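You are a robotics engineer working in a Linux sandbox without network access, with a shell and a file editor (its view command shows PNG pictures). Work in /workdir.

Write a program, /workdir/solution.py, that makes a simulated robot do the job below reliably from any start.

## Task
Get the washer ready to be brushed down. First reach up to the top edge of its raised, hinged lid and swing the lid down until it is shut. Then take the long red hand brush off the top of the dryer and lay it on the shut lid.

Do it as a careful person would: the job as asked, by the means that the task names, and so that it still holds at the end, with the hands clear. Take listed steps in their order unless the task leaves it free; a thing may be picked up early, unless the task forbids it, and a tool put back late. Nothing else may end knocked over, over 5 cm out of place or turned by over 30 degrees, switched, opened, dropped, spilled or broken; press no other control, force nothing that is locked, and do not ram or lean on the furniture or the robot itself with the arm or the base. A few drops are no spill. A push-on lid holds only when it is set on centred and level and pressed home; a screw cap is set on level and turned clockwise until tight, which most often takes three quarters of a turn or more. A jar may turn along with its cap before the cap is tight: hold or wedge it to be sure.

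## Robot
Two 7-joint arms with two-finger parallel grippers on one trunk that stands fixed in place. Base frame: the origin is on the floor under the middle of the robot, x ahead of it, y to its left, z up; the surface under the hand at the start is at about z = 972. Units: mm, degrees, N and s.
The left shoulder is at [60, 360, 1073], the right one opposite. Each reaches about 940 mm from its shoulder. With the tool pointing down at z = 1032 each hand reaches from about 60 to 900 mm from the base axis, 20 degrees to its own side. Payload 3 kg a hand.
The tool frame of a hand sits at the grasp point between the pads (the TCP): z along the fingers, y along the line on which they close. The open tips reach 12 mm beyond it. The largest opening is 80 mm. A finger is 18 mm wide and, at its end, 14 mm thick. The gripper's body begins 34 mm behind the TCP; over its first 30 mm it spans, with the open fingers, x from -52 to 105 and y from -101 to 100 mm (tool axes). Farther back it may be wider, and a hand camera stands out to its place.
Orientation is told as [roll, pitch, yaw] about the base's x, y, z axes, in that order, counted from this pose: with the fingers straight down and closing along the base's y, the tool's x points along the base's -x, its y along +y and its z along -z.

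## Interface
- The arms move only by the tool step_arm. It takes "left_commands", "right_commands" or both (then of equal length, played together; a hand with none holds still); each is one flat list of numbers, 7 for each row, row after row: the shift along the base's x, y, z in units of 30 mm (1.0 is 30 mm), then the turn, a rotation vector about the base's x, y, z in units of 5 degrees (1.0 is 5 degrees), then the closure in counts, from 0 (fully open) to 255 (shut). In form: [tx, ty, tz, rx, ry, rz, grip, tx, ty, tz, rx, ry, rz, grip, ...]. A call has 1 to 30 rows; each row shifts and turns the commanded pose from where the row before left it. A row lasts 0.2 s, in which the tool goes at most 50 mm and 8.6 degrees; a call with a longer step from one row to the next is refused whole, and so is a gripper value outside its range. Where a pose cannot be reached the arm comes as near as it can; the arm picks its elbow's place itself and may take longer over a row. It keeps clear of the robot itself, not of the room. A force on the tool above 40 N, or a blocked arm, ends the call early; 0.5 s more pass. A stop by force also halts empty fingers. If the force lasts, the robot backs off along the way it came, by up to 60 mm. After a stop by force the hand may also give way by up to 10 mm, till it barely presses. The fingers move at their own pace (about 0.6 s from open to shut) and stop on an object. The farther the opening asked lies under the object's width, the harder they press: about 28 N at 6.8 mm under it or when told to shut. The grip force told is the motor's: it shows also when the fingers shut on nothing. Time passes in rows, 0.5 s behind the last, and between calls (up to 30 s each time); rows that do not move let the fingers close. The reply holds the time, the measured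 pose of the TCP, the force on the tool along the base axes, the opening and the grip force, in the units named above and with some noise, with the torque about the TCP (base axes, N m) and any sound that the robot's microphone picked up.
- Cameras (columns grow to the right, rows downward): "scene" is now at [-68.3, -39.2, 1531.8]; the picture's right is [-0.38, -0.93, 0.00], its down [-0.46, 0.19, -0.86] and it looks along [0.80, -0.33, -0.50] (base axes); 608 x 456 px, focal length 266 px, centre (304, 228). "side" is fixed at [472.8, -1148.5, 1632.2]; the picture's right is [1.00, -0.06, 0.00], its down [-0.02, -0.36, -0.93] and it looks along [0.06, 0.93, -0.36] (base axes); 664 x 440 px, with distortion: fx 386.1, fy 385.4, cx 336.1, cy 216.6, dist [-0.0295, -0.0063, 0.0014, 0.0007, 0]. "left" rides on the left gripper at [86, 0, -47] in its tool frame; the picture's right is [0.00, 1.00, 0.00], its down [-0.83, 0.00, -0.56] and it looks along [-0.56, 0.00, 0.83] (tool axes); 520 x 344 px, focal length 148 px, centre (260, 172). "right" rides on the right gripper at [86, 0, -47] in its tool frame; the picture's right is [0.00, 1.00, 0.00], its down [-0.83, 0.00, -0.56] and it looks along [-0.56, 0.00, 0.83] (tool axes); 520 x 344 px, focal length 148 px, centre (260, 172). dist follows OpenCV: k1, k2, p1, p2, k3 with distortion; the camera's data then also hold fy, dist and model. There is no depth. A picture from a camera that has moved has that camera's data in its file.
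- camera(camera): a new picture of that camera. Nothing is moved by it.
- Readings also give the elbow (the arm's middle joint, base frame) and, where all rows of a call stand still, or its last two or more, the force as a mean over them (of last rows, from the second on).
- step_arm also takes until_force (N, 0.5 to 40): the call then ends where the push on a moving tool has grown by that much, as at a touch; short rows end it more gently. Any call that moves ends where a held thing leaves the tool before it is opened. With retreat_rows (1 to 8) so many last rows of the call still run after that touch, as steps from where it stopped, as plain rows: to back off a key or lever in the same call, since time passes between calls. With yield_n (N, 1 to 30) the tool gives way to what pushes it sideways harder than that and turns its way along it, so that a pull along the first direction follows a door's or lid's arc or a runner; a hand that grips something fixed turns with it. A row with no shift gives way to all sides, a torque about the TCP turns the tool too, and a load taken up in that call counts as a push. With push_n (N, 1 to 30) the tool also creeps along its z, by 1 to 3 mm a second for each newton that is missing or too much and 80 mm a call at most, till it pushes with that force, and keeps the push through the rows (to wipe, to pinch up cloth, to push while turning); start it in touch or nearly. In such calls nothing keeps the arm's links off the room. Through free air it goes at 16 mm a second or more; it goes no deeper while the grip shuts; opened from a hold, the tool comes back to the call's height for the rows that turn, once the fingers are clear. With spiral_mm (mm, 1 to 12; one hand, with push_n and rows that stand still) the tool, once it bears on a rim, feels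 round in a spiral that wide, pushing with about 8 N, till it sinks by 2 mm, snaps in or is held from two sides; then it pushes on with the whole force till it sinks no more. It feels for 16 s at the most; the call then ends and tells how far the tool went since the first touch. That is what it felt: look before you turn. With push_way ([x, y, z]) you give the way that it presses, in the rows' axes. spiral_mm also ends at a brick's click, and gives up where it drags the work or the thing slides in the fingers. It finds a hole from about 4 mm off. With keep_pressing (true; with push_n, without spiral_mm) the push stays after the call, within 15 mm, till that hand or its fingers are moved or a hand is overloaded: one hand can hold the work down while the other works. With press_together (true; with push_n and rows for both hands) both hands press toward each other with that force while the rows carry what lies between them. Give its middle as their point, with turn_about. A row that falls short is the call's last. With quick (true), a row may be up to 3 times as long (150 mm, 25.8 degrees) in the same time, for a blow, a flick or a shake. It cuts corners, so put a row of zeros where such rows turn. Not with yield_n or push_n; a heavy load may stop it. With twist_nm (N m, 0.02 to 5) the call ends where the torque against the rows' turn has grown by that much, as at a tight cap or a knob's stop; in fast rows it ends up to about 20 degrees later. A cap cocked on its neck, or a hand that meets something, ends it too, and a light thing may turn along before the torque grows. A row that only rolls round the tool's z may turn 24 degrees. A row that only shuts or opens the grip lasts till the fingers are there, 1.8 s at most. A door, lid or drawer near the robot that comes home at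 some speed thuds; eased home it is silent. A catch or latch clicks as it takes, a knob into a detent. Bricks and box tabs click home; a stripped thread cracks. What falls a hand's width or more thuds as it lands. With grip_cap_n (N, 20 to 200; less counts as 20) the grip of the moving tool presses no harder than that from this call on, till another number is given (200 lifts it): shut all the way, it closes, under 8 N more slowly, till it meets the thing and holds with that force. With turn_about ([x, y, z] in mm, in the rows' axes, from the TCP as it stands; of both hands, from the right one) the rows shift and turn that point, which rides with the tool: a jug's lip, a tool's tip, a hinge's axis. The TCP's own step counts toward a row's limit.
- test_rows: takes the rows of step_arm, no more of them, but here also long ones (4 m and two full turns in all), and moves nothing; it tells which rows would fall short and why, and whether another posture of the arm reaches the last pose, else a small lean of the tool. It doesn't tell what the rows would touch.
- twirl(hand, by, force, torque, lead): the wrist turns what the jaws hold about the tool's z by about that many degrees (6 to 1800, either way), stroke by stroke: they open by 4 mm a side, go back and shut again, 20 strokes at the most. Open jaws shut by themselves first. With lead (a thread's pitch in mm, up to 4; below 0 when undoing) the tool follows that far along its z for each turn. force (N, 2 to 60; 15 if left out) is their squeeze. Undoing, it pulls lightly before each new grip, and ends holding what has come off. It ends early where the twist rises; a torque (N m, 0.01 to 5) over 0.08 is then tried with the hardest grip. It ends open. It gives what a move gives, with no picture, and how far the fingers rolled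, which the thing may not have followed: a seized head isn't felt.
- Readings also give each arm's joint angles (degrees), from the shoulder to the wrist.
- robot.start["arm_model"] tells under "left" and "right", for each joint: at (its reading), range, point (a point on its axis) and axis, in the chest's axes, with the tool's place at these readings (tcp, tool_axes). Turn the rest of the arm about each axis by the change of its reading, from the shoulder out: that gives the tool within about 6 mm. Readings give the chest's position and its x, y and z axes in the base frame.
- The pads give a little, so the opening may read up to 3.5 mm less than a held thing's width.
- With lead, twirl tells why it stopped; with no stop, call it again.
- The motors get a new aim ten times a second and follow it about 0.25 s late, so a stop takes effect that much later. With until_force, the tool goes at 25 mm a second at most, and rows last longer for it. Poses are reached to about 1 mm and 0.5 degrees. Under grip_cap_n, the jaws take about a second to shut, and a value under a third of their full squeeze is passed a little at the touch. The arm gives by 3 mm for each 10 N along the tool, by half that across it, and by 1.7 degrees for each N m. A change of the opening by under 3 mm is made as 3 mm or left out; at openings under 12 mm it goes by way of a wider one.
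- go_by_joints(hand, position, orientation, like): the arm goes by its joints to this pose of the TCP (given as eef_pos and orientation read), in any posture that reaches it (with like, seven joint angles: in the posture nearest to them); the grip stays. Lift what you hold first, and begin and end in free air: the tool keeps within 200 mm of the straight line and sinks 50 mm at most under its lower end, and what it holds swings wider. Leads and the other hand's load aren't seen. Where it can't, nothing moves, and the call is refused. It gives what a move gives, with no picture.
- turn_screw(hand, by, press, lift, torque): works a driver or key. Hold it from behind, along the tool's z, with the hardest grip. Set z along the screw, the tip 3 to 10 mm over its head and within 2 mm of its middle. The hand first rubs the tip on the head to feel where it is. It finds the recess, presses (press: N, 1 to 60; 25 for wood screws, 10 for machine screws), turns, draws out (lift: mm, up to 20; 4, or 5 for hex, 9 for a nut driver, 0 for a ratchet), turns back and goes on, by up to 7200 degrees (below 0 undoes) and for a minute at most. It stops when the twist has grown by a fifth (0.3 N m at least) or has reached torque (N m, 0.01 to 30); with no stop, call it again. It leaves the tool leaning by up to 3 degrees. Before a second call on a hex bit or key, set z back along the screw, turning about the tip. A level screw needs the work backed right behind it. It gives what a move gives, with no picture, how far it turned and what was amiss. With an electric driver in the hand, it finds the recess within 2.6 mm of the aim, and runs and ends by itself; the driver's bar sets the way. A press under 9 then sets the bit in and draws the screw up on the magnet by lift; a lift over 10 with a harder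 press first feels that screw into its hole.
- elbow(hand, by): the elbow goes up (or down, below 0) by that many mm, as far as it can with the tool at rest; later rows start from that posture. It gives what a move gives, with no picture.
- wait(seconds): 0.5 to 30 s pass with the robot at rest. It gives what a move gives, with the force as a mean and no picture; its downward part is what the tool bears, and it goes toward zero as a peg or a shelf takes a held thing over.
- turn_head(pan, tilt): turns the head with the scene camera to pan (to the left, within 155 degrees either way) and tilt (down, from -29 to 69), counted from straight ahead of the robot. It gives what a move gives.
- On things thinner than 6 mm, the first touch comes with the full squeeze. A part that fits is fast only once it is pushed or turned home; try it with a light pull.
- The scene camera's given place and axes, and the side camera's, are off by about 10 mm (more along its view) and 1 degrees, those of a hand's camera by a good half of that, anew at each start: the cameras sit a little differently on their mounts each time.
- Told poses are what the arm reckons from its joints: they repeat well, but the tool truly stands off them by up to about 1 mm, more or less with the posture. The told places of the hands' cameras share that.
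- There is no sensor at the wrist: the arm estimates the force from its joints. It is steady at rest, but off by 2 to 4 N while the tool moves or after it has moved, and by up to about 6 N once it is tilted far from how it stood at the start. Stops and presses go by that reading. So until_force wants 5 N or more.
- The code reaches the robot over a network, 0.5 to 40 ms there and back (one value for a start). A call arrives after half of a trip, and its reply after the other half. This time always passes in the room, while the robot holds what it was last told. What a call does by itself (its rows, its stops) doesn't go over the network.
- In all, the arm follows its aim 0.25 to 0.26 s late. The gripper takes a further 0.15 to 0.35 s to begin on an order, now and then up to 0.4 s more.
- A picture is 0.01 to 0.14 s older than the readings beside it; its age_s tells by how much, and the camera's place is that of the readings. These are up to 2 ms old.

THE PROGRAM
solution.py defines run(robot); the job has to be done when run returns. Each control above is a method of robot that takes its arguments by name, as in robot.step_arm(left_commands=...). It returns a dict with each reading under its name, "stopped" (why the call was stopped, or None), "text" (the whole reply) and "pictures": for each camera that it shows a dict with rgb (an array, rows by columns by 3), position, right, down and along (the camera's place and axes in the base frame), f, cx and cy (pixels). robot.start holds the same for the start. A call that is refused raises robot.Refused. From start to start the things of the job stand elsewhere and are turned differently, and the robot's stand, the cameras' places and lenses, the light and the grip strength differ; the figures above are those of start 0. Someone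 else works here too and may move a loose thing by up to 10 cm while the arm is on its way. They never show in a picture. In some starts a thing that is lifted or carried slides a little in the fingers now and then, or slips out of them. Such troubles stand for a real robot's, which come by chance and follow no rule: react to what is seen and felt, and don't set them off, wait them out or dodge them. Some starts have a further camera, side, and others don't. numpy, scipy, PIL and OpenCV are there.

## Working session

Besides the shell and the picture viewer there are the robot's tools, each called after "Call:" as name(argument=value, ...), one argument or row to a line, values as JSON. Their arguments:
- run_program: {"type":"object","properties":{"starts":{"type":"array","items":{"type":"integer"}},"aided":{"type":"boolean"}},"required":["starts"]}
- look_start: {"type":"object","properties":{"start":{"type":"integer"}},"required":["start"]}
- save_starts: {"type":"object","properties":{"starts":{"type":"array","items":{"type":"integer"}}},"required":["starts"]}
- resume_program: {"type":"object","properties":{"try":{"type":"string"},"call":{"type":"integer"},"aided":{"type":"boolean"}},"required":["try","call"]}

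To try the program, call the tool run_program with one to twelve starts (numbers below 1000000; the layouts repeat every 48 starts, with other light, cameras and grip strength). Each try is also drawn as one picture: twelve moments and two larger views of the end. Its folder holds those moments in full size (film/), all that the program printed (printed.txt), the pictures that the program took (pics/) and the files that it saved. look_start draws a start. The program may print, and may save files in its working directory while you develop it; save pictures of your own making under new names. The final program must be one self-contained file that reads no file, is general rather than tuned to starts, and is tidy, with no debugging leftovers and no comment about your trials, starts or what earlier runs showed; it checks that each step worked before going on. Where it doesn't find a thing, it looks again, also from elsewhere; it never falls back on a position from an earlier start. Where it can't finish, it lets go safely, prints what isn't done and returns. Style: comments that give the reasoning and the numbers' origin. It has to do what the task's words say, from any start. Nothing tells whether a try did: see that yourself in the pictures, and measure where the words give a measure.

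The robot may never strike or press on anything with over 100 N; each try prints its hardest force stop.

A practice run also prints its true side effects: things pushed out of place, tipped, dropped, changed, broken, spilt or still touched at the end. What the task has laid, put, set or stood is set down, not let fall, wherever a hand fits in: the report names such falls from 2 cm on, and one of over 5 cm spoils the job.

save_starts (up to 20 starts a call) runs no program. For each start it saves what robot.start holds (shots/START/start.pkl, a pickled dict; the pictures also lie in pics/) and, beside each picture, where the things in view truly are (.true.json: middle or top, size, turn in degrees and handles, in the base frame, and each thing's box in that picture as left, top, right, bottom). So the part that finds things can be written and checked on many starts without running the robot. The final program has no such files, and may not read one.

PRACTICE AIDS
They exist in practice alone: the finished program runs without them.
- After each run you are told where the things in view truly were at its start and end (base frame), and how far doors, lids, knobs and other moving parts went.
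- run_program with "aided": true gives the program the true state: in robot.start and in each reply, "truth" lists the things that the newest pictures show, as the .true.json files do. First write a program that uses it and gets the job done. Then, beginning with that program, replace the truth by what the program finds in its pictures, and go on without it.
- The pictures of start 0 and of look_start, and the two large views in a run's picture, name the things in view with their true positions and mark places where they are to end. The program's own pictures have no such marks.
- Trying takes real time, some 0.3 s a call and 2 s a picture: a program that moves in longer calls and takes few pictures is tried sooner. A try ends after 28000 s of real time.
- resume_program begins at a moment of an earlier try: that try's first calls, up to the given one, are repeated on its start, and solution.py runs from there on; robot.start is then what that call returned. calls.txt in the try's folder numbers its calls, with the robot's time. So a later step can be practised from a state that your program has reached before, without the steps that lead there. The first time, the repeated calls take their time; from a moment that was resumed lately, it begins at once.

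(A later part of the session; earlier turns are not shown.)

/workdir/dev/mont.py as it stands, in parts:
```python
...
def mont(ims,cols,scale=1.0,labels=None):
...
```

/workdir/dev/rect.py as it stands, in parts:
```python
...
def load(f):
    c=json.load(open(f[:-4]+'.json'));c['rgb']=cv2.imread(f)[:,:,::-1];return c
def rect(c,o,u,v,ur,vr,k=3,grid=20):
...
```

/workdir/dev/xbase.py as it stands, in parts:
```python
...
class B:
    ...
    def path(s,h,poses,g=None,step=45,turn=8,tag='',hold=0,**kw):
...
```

```bash
cd /workdir && cat dev/p2_view.py && cat dev/x.py && cat dev/rect.py dev/mont.py dev/mp.py
```

```text
# ---------------------------------------------------------------------------- the cameras

class View:
    """One picture with its camera. The mount corrects the camera's told place:
    a shift in mm and a turn in degrees, both in the camera's own axes."""

    def __init__(self, picture, mount=None):
        self.picture = picture
        self.rgb = np.ascontiguousarray(picture["rgb"][:, :, :3], np.uint8)
        self.origin = np.array(picture["position"], float)
        self.axes = np.array([picture["right"], picture["down"], picture["along"]], float)
        self.mount = np.zeros(6) if mount is None else mount
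        # Steps in the logarithm of the brightness hardly depend on the exposure.
        self.shade = np.log(cv2.GaussianBlur(self.rgb.mean(axis=2, dtype=np.float32), (0, 0), 0.7) + 12)

    def project(self, points, mount=None):
        """Pixels (column, row) of base-frame points; far outside for those behind the camera."""
        mount = self.mount if mount is None else mount
        local = ((points - self.origin) @ self.axes.T - mount[:3]) @ turn(mount[3:], 1)
        x, y = np.moveaxis(local[..., :2] / np.maximum(local[..., 2:], 1), -1, 0)
        lens = self.picture
        if lens.get("dist") is not None:
            k1, k2, p1, p2, k3 = lens["dist"]
            r2 = np.minimum(x * x + y * y, 5)  # the polynomial folds back far outside the picture
            gain = 1 + r2 * (k1 + r2 * (k2 + r2 * k3))
            x, y = (x * gain + 2 * p1 * x * y + p2 * (r2 + 2 * x * x),
                    y * gain + 2 * p2 * x * y + p1 * (r2 + 2 * y * y))
        pixels = np.stack([lens["cx"] + lens["f"] * x, lens["cy"] + lens.get("fy", lens["f"]) * y], -1)
        return np.where(local[..., 2:] > 1, np.clip(pixels - 0.5, -9999, 9999), -9999)

    def inside(self, pixels, margin=2):
        size = np.array(self.shade.shape[::-1])
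        return np.all((pixels > margin) & (pixels < size - 1 - margin), axis=-1)


def sample(image, pixels):
    """The image's values at fractional pixels; outside it, those of its border."""
    return map_coordinates(image, [pixels[..., 1], pixels[..., 0]], order=1, mode="nearest")


def corners(*spans):
    return np.array(list(itertools.product(*spans)), float)


# The black pad on each open finger, in tool axes, from close pictures of the hand.
PAD = ((-9.0, 9.0), (41.0, 49.2), (-4.3, 11.5))


def find_mount(view, arm):
    """A hand camera sits some 5 mm off its told place. The shift that lays both open pads
    on their dark outlines in the picture corrects that. Returns (mount, contrast)."""
    points, normals = [], []
    for side in (1, -1):
        box = arm.position + (corners(*PAD) * [1, side, 1]) @ arm.attitude.T
        pixels = view.project(box, np.zeros(6))
        ring = cv2.convexHull(pixels.astype(np.float32), returnPoints=False).ravel()
        for a, b in zip(ring, np.roll(ring, 1)):
            along = pixels[b] - pixels[a]
            outward = unit(along[::-1] * [1, -1])
            outward *= np.sign(outward @ (pixels[a] - pixels.mean(axis=0)))
            for share in np.linspace(0, 1, int(np.linalg.norm(along) / 2) + 2)[1:-1]:
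                points.append(box[a] + share * (box[b] - box[a]))
                normals.append(outward)
    points, normals = np.array(points), np.array(normals)
    best = np.zeros(3)
    for step, count, probe in ((2.0, 10, 3.0), (0.4, 5, 1.5)):
        shifts = best + corners(*[step * np.arange(-count, count + 1)] * 3) * [1, 1, 1.6]
        pixels = view.project(points - (shifts @ view.axes)[:, None], np.zeros(6))
        steps = sample(view.shade, pixels + probe * normals) - sample(view.shade, pixels - probe * normals)
        contrast = np.clip(steps, -0.7, 0.7).mean(axis=1)
        best = shifts[np.argmax(contrast)]
    return np.r_[best, 0, 0, 0], contrast.max()
import pickle
def run(robot):
    T={t['name']:t for t in robot.start['truth']}
    H=np.array(T['washer lid']['pivot']);B=T['hand brush']
    L,Rr=Arm(robot,'left'),Arm(robot,'right')
    data={'truth':T,'views':[],'start':{k:v for k,v in robot.start.items()}}
    def snap(arm,tag,cam=None):
        r=robot.camera(camera=cam or arm.name)
        data['views'].append(dict(tag=tag,cam=cam or arm.name,pic=r['pictures'][cam or arm.name],p=arm.position,R=arm.attitude,q=arm.joints))
        print(tag,arm.reply['clock'],arm.joints.round())
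    def see(arm,tag,p,R):
        try: arm.swing_to(p,R);snap(arm,tag)
        except (GiveUp,robot.Refused) as e: print(tag,'FAIL',e)
    see(L,'over',H+[-250,60,290],DOWN)
    see(L,'over90',H+[-220,100,260],turn(Z,-90)@DOWN)
    see(L,'face',H+[-170,40,380],turn(Y,-60)@DOWN)
    see(L,'face2',H+[-280,-60,400],turn(Y,-40)@DOWN)
    see(L,'pre',H+[-150,85,400],turn(Y,-60)@turn(Z,-90)@DOWN)
    see(L,'face180',H+[-230,40,330],turn(Y,-80)@turn(Z,-170)@DOWN)
    r=robot.test_rows(left_commands=[5,0,0,0,0,0,0,10,0,0,0,0,0,0]);print(r['text'],list(r))
    c=np.array(B['centre']);c[2]=0
    see(Rr,'b0',c+[-60,0,1200],DOWN)
    see(Rr,'b90',c+[-60,0,1200],turn(Z,90)@DOWN)
    see(Rr,'b-80',c+[-60,0,1200],turn(Z,-80)@DOWN)
    y=(B['yaw']+45)%180-45
    see(Rr,'balong',c+[-20,0,1130],turn(Z,y)@turn(Y,-10)@DOWN)
    pickle.dump(data,open('data.pkl','wb'))
import sys,pickle,cv2,numpy as np,json
def proj(c,P):
    d=P-np.array(c['position']);z=d@np.array(c['along']);x=d@np.array(c['right'])/z;y=d@np.array(c['down'])/z
    if 'dist' in c:
        k1,k2,p1,p2,k3=c['dist'];r2=x*x+y*y;s=1+k1*r2+k2*r2*r2
        x,y=x*s+2*p1*x*y+p2*(r2+2*x*x),y*s+p1*(r2+2*y*y)+2*p2*x*y
    return np.stack([c['cx']+c['f']*x,c['cy']+c.get('fy',c['f'])*y],-1)
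def load(f):
    c=json.load(open(f[:-4]+'.json'));c['rgb']=cv2.imread(f)[:,:,::-1];return c
def rect(c,o,u,v,ur,vr,k=3,grid=20):
    a,b=np.meshgrid(np.arange(ur[0],ur[1],1/k),np.arange(vr[1],vr[0],-1/k))
    q=proj(c,np.array(o)+a[...,None]*np.array(u)+b[...,None]*np.array(v)).astype(np.float32)-0.5
    im=cv2.remap(np.ascontiguousarray(c['rgb'][:,:,::-1]),q[...,0],q[...,1],cv2.INTER_CUBIC);o=im.copy()
    for x in range(int(np.ceil(ur[0]/grid))*grid,ur[1],grid):
        X=int((x-ur[0])*k);cv2.line(o,(X,0),(X,9999),(0,255,0),1);cv2.putText(im,str(x),(X+2,12),0,.4,(255,0,0),1)
    for y in range(int(np.ceil(vr[0]/grid))*grid,vr[1],grid):
        Y=int((vr[1]-y)*k);cv2.line(o,(0,Y),(9999,Y),(0,255,0),1);cv2.putText(im,str(y),(2,Y-2),0,.4,(255,0,0),1)
    return cv2.addWeighted(im,.75,o,.25,0)
import sys,cv2,numpy as np,pickle
def mont(ims,cols,scale=1.0,labels=None):
    h=max(i.shape[0] for i in ims); w=max(i.shape[1] for i in ims)
    rows=(len(ims)+cols-1)//cols
    M=np.zeros((rows*h,cols*w,3),np.uint8)
    for k,i in enumerate(ims):
        i=i.copy()
        if labels: cv2.putText(i,str(labels[k]),(5,22),0,0.7,(0,255,255),2)
        M[k//cols*h:k//cols*h+i.shape[0],k%cols*w:k%cols*w+i.shape[1]]=i
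    return cv2.resize(M,None,fx=scale,fy=scale,interpolation=cv2.INTER_AREA if scale<1 else cv2.INTER_CUBIC)
if __name__=='__main__':
    cam=sys.argv[1]; ss=list(range(int(sys.argv[2]),int(sys.argv[3])))
    ims=[];lab=[]
    for s in ss:
        d=pickle.load(open(f'shots/{s}/start.pkl','rb'))
        if cam in d['pictures']: ims.append(d['pictures'][cam]['rgb'][:,:,::-1]);lab.append(s)
    cv2.imwrite(sys.argv[4],mont(ims,4 if len(ims)>9 else 3,float(sys.argv[5]),lab))
import sys,glob,cv2
sys.path.insert(0,'/workdir/dev')
from mont import mont
# usage: mp.py run cols scale patterns...
run=glob.glob(f'/workdir/runs/{sys.argv[1]}*')[0]
fs=[]
for p in sys.argv[4:]: fs+=sorted(glob.glob(f'{run}/pics/*{p}*.png'))
if len(sys.argv)==4: fs=[f for f in sorted(glob.glob(f'{run}/pics/*.png')) if '/000_' not in f]
cv2.imwrite('/workdir/dev/m1.png',mont([cv2.imread(f) for f in fs],int(sys.argv[2]),float(sys.argv[3]),[f.split('/')[-1][:-4] for f in fs]))
```

```bash
cd /workdir && python3 dev/mont.py scene 0 16 dev/m1.png 0.7 && python3 dev/mont.py scene 16 32 dev/m2.png 0.7 && python3 -c "
import pickle
d=pickle.load(open('shots/0/start.pkl','rb'))
print(list(d))
print({k:(v if k!='rgb' else v.shape) for k,v in d['pictures']['scene'].items()})
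" && cat shots/0/pics/000_scene.true.json | python3 -m json.tool --compact | head -50; cat dev/summ.py
```

```text
['stopped', 'text', 'clock', 'left_eef_pos', 'left_orientation', 'left_contact_force', 'left_moment', 'left_grip_width', 'left_gripper_force', 'left_joint angles', 'left_elbow', 'right_eef_pos', 'right_orientation', 'right_contact_force', 'right_moment', 'right_grip_width', 'right_gripper_force', 'right_joint angles', 'right_elbow', 'chest position', 'chest axes', 'head pan, tilt', 'pictures', 'arm_model']
{'position': array([ -68.3,  -39.2, 1531.8]), 'right': array([-0.3788, -0.9255,  0.    ]), 'down': array([-0.4649,  0.1903, -0.8647]), 'along': array([ 0.8002, -0.3275, -0.5023]), 'f': 265.6, 'cx': 304.0, 'cy': 228.0, 'age_s': 0.031, 'rgb': (456, 608, 3)}
{"time_s":0.0,"things":[{"name":"washer lid","centre":[796.0,49.0,1189.0],"handles":[[805.0,50.0,1396.0]],"moves":"turns","axis":[0.0,1.0,0.0],"pivot":[788.0,50.0,984.0],"now":92.0,"shut_open":[0.0,104.0],"box":[21,123,262,272]},{"name":"hand brush","centre":[607.0,-532.0,1011.0],"size":[284.0,36.0,78.0],"yaw":18.0,"tilt":0,"foot_top_z":[972.0,1050.0],"handles":[[527.0,-559.0,1035.0]],"box":[326,217,392,249]},{"name":"washer start button","centre":[862.0,-190.0,1056.0],"handles":[[858.0,-190.0,1059.0]],"moves":"slides","axis":[0.9,0.0,-0.43],"now":-0.0,"shut_open":[0.0,5.0]},{"name":"dryer heat dial","centre":[904.0,-456.0,1058.0],"handles":[[900.0,-456.0,1060.0]],"moves":"turns","axis":[0.9,0.0,-0.43],"pivot":[914.0,-456.0,1054.0],"now":0.0,"shut_open":[0.0,120.0],"box":[299,192,309,201]}]}
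import pickle,json,glob,os
for s in range(32):
    d=pickle.load(open(f'shots/{s}/start.pkl','rb'))
    T={}
    for f in glob.glob(f'shots/{s}/pics/*.true.json'):
        for t in json.load(open(f))['things']: T[t['name']]=t
    L=T['washer lid'];B=T.get('hand brush',{})
    print(s,'piv',L['pivot'],'ax',L['axis'],L['now'],L['shut_open'],'h',L['handles'][0],'| B',B.get('centre'),B.get('size'),B.get('yaw'),B.get('foot_top_z'),B.get('handles'),'|',list(d['pictures']),d['left_eef_pos'],d['right_eef_pos'],d['chest position'],d['head pan, tilt'],[n for n in T if n not in('washer lid','hand brush')])
```

View /workdir/dev/m1.png

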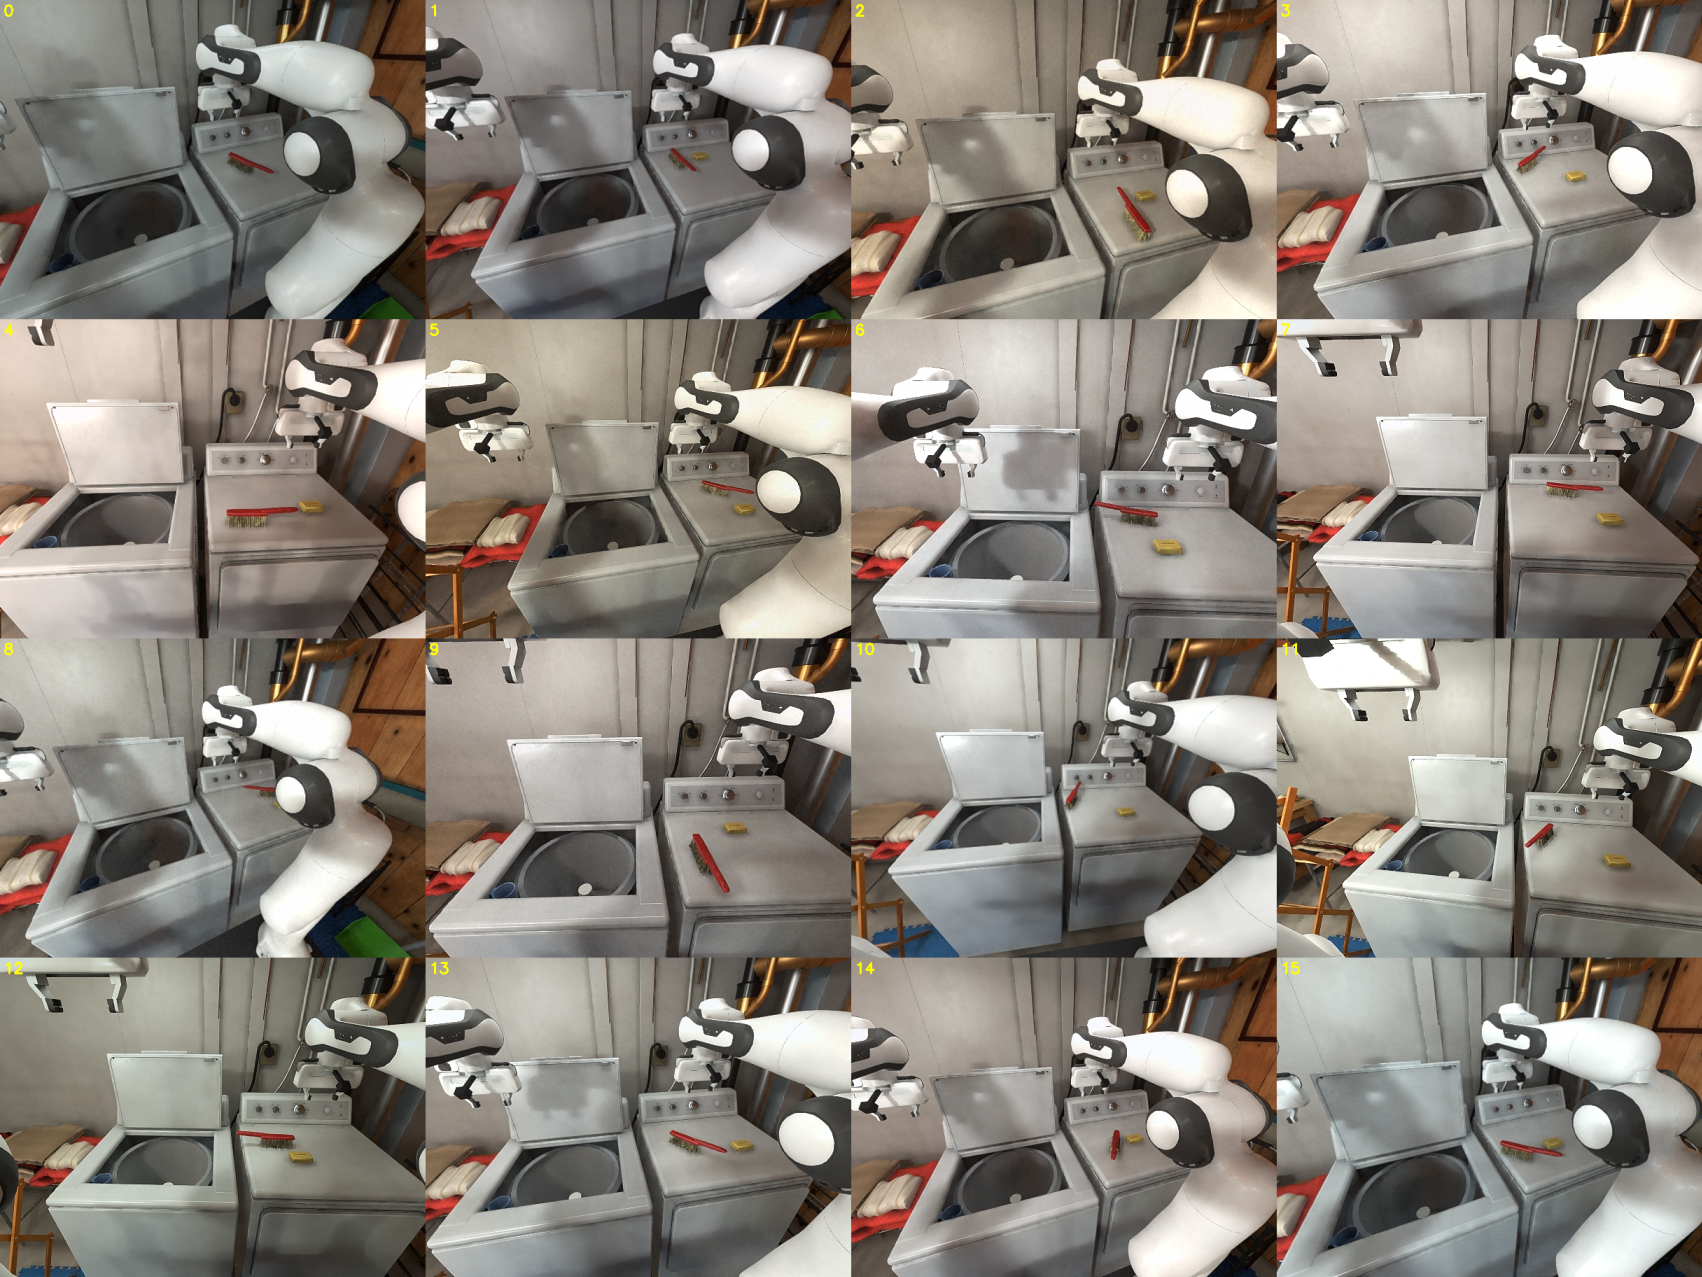

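View /workdir/dev/m2.png

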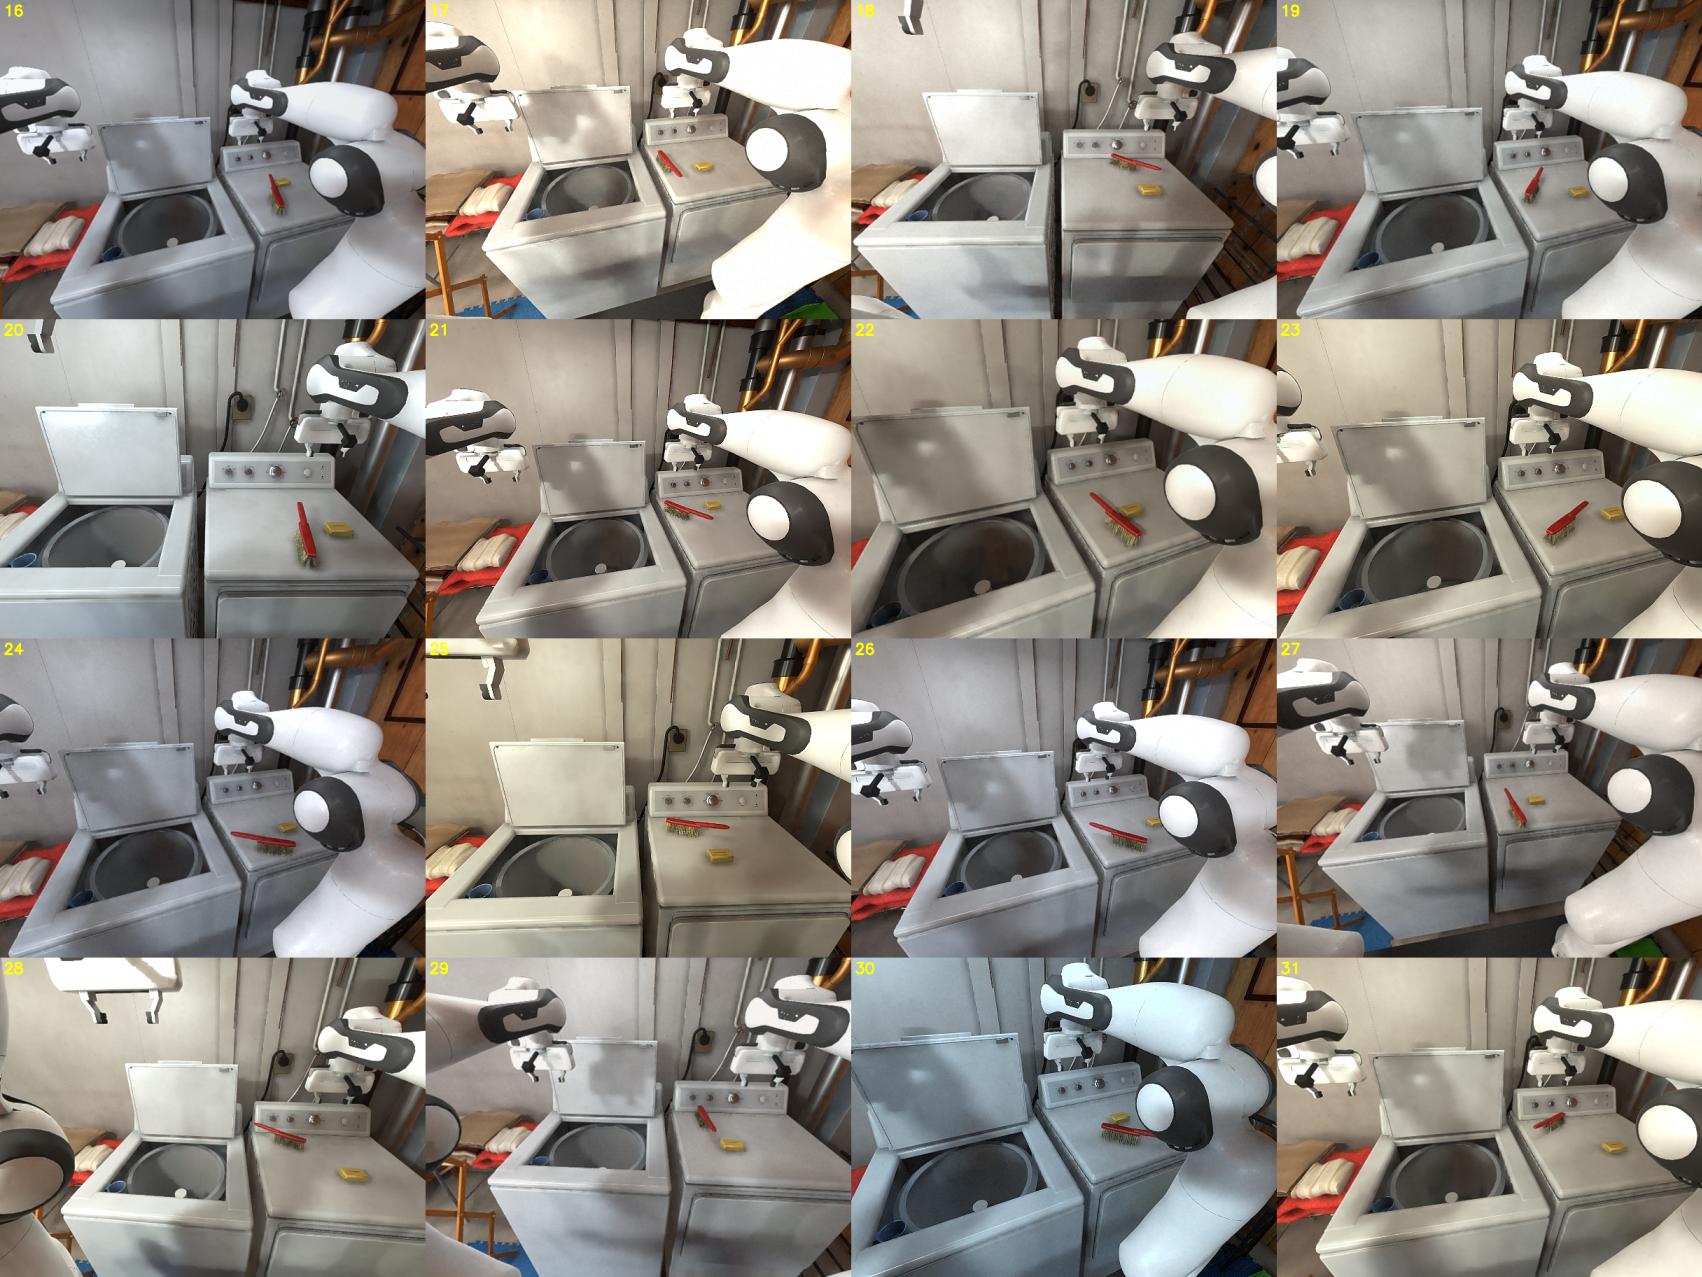

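```bash
cd /workdir && cat > dev/common.py <<'EOF'
import pickle,json,glob,sys,time
sys.path.insert(0,'/workdir/dev')
from mont import mont
def truth(s):
    T={}
    for f in glob.glob(f'/workdir/shots/{s}/pics/*.true.json'):
        for t in json.load(open(f))['things']: T[t['name']]=t
    return T
def start(s): return pickle.load(open(f'/workdir/shots/{s}/start.pkl','rb'))
def code(*parts):
    g={}
    exec(compile(''.join(open(f'/workdir/dev/{p}.py').read() for p in parts),'sol','exec'),g)
    return g
EOF
cat > dev/t1.py <<'EOF'
from common import *
from rect import *
ims=[];lab=[]
for s in [0,1,4,6,10,11,18,22,27,28,29,30]:
    T=truth(s);H=np.array(T['washer lid']['pivot'])
    c=start(s)['pictures']['scene']
    ims.append(rect(c,H+[0,0,-20],[0,-1,0],[1,0,0],(-400,400),(-560,120),k=0.7,grid=100));lab.append(s)
cv2.imwrite('/workdir/dev/m1.png',mont(ims,3,1,lab))
EOF
cd dev && python3 t1.py
```

```text
(no output)
```

View /workdir/dev/m1.png

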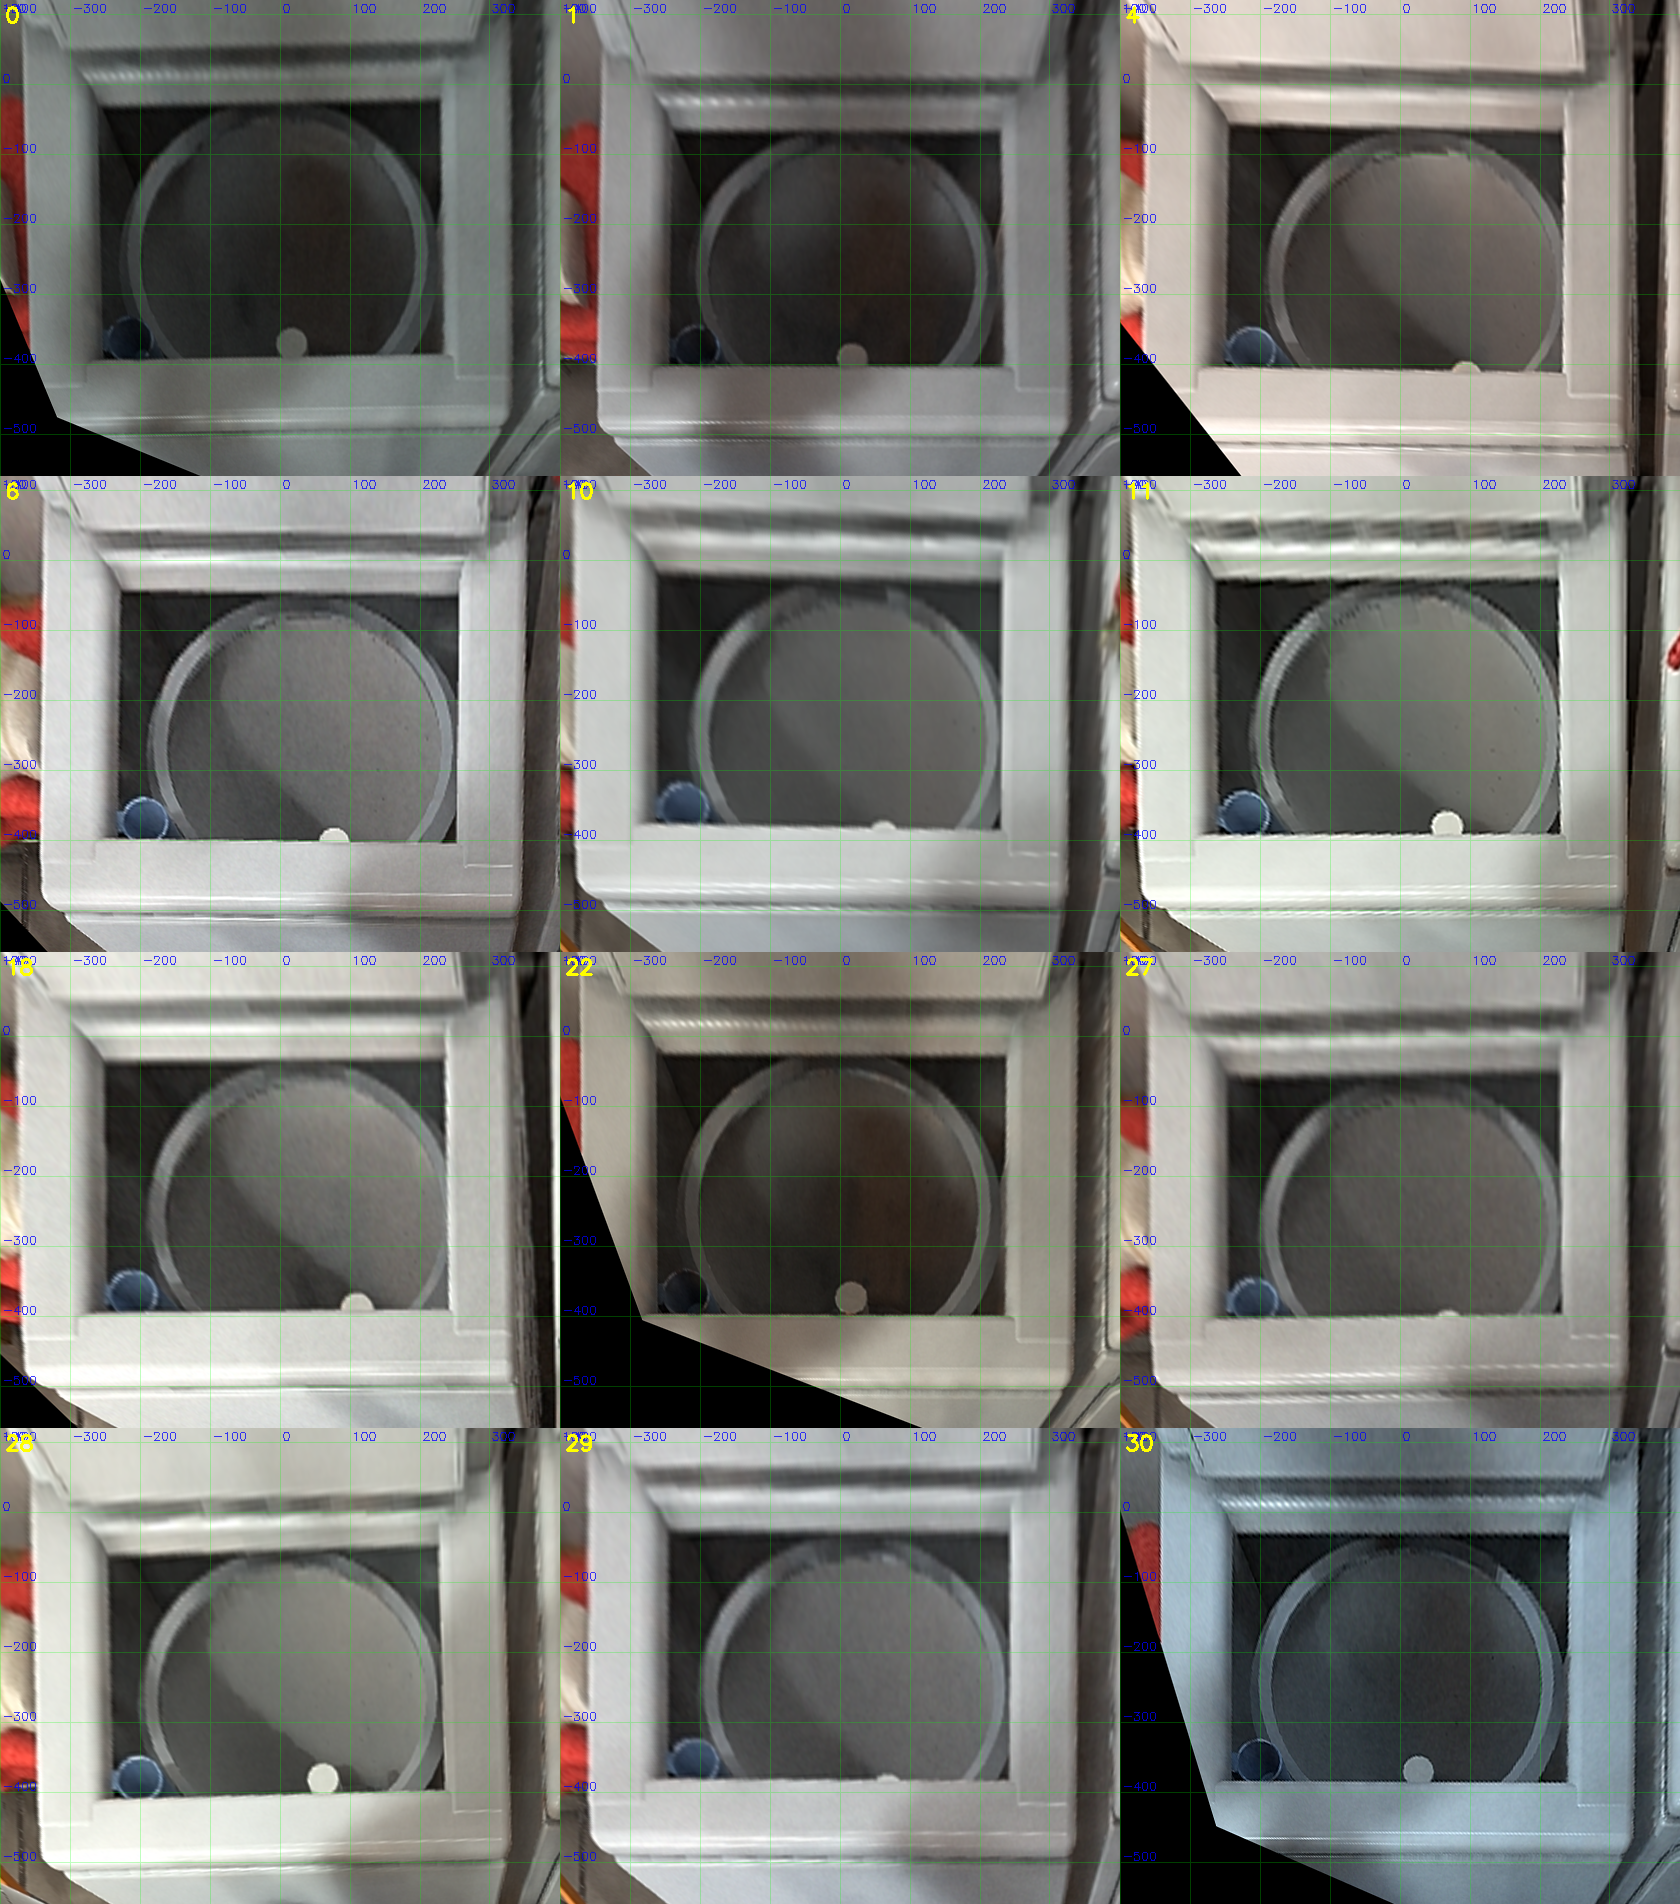

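```bash
cd /workdir && cat dev/t_ba.py; cat dev/t_pad.py; cat > dev/t2.py <<'EOF'
from common import *
import numpy as np,cv2
ims=[];lab=[]
for s in [0,4,6]:
    d=pickle.load(open(f'/workdir/runs/009_start{s}/data.pkl','rb'))
    for v in d['views']:
        if v['tag'] in('over','face','pre'): ims.append(v['pic']['rgb'][:,:,::-1]);lab.append(f"{s} {v['tag']}")
cv2.imwrite('/workdir/dev/m1.png',mont(ims,3,1.1,lab))
EOF
cd dev; python3 t2.py
```

```text
exec(open('/workdir/dev/t_pad.py').read().split("if __name__")[0])
M=[]
for s in range(32):
    d=pickle.load(open(f'/workdir/shots/{s}/start.pkl','rb'))
    class Rb: start=d
    for h in('left','right'):
        m,c=find_mount(View(d['pictures'][h]),Arm(Rb,h));M.append([*m[:3],c])
M=np.array(M);np.set_printoptions(precision=2);print(M.mean(0),M.std(0),M.min(0),M.max(0))
# observations
def lidpt(H,a,r,n,y):
    a=np.radians(a);return H+np.array([-np.cos(a)*r+np.sin(a)*n,y,np.sin(a)*r+np.cos(a)*n])
def edges(c):
    xn,xf,w,zn,zf,zs,y0=c[:7];zn=zf=zs;t=np.linspace(.08,.92,25)[:,None]
    P=[];N=[]
    for a,b,n in (([xn,-w,zn],[xn,w,zn],-X),([xf,-w,zf],[xf,w,zf],X),([xn,w,zs],[xf,w,zs],Y),([xn,-w,zs],[xf,-w,zs],-Y)):
        P.append(np.array(a)*(1-t)+np.array(b)*t+y0*Y);N+= [n]*25
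    return np.vstack(P),np.array(N)
c=np.array([-400,-10,255,-40,-40,-40,0, 384,-8,255,0.])
S=[]
for s in (0,4,5,6,9,14):
    d=pickle.load(open(f'/workdir/runs/009_start{s}/data.pkl','rb'));H=np.array(d['truth']['washer lid']['pivot'])
    vs=[(v['tag'],View(v['pic']),v) for v in d['views'] if v['cam']=='left']
    m=np.median([find_mount(V,A(v['p'],v['R']))[0] for _,V,v in vs if _ in('over','face','face2')],axis=0)
    S.append(dict(H=H,vs=vs,m=m.copy(),pad=m.copy()))
for it,k in enumerate((6,3,2.5)):
    obs=[]
    for i,s in enumerate(S):
        for tag,V,v in s['vs']:
            P,N=edges(c);px=V.project(s['H']+P,s['m']);tang=np.cross(N,Z)
            t=V.project(s['H']+P+tang,s['m'])-px;n=t[:,::-1]*[1,-1];n/=np.linalg.norm(n,axis=1,keepdims=True)+1e-9
            n*=np.sign(((V.project(s['H']+P+N,s['m'])-px)*n).sum(1))[:,None]
            off=np.arange(-k,k+.01,.1);q=px[:,None]+off[:,None]*n[:,None]
            g=sample(V.shade,q+n[:,None])-sample(V.shade,q-n[:,None]);j=g.argmax(1)
            ok=V.inside(px,8)&(px[:,1]<215)&(g.max(1)>.15)&(((V.origin-s['H']-P)*N).sum(1)<-20)
            if tag in('over','over90','face2','pre'): obs.append(('e',i,V,ok,q[np.arange(100),j],n))
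            if tag in('face','face2','face180'):
                for sg in(1,-1):
                    p=V.project(lidpt(s['H'],92,c[7],c[8],sg*c[9]+c[10]),s['m'])
                    q=p+corners(*[np.arange(-k,k+.01,.1)]*2)
                    ring=np.array([[np.cos(a),np.sin(a)] for a in np.arange(12)*np.pi/6])*4
                    r=np.mean(sample(V.shade,q[:,None]+ring),1)-np.mean(sample(V.shade,q[:,None]+ring/4),1)
                    if sg==-1: r=-np.mean(sample(V.shade,q[:,None]+ring/4),1)-.02*np.linalg.norm(q-p,axis=1)
                    obs.append(('b',i,V,sg,q[r.argmax()],tag))
    def res(x,show=False):
        cc=x[:11];R=[];P,N=edges(cc)
        for o in obs:
            s=S[o[1]];m=x[11+6*o[1]:17+6*o[1]]
            if o[0]=='e': r=((o[2].project(s['H']+P,m)-o[4])*o[5]).sum(1)[o[3]]*.5
            else: r=(o[2].project(lidpt(s['H'],92,cc[7],cc[8],o[3]*cc[9]+cc[10]),m)-o[4])
            if show and o[0]=='b':print(o[1],o[3],o[5],r,end=';')
            R.append(r)
        R.append(x[3:5]-x[5]);R.append(x[11:]*np.tile([.03,.03,.03,.3,.3,.3],len(S)))
        return np.concatenate(R)
    r=least_squares(res,np.r_[c,np.concatenate([s['m'] for s in S])],loss='soft_l1',f_scale=.3)
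    c=r.x[:11]
    for i,s in enumerate(S): s['m']=r.x[11+6*i:17+6*i]
    print(c,np.median(abs(r.fun)))
res(r.x,True);print()
for s in S:
    m=s['m'];pc=np.array([0,45,95.]);eq=pc-((pc-m[:3])@turn(m[3:],1))
    print(m,s['pad'][:3],'pad-eq',s['pad'][:3]-eq)
import pickle,time,sys
sys.path.insert(0,'/workdir/dev')
exec(open('/workdir/dev/p1_motion.py').read()+open('/workdir/dev/p2_view.py').read())
from mont import mont
np.set_printoptions(precision=1,suppress=True,linewidth=200)
class A:
    def __init__(s,p,R): s.position=np.array(p);s.attitude=R
if __name__=='__main__':
  ims=[]
  for s in (0,4,5,6,9,14):
    d=pickle.load(open(f'/workdir/runs/009_start{s}/data.pkl','rb'))
    out={'left':[],'right':[]}
    for v in d['views']:
        V=View(v['pic']);t=time.time();m,c=find_mount(V,A(v['p'],v['R']))
        out[v['cam']].append(f"{m[:3]} {c:.2f}")
        if v['tag'] in('over','b0'):
            im=cv2.resize(V.rgb[:,:,::-1],None,fx=4,fy=4,interpolation=cv2.INTER_CUBIC)
            for side in(1,-1):
                px=V.project(v['p']+(corners(*PAD)*[1,side,1])@v['R'].T,m)
                cv2.polylines(im,[cv2.convexHull(np.int32((px+.5)*4))],True,(0,255,0),1)
            ims.append(im[840:1140,640:1500])
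    for k in out: print(s,k,*out[k],sep=' | ')
  print(time.time()-t)
  cv2.imwrite('/workdir/dev/m1.png',mont(ims[:8],2))
```

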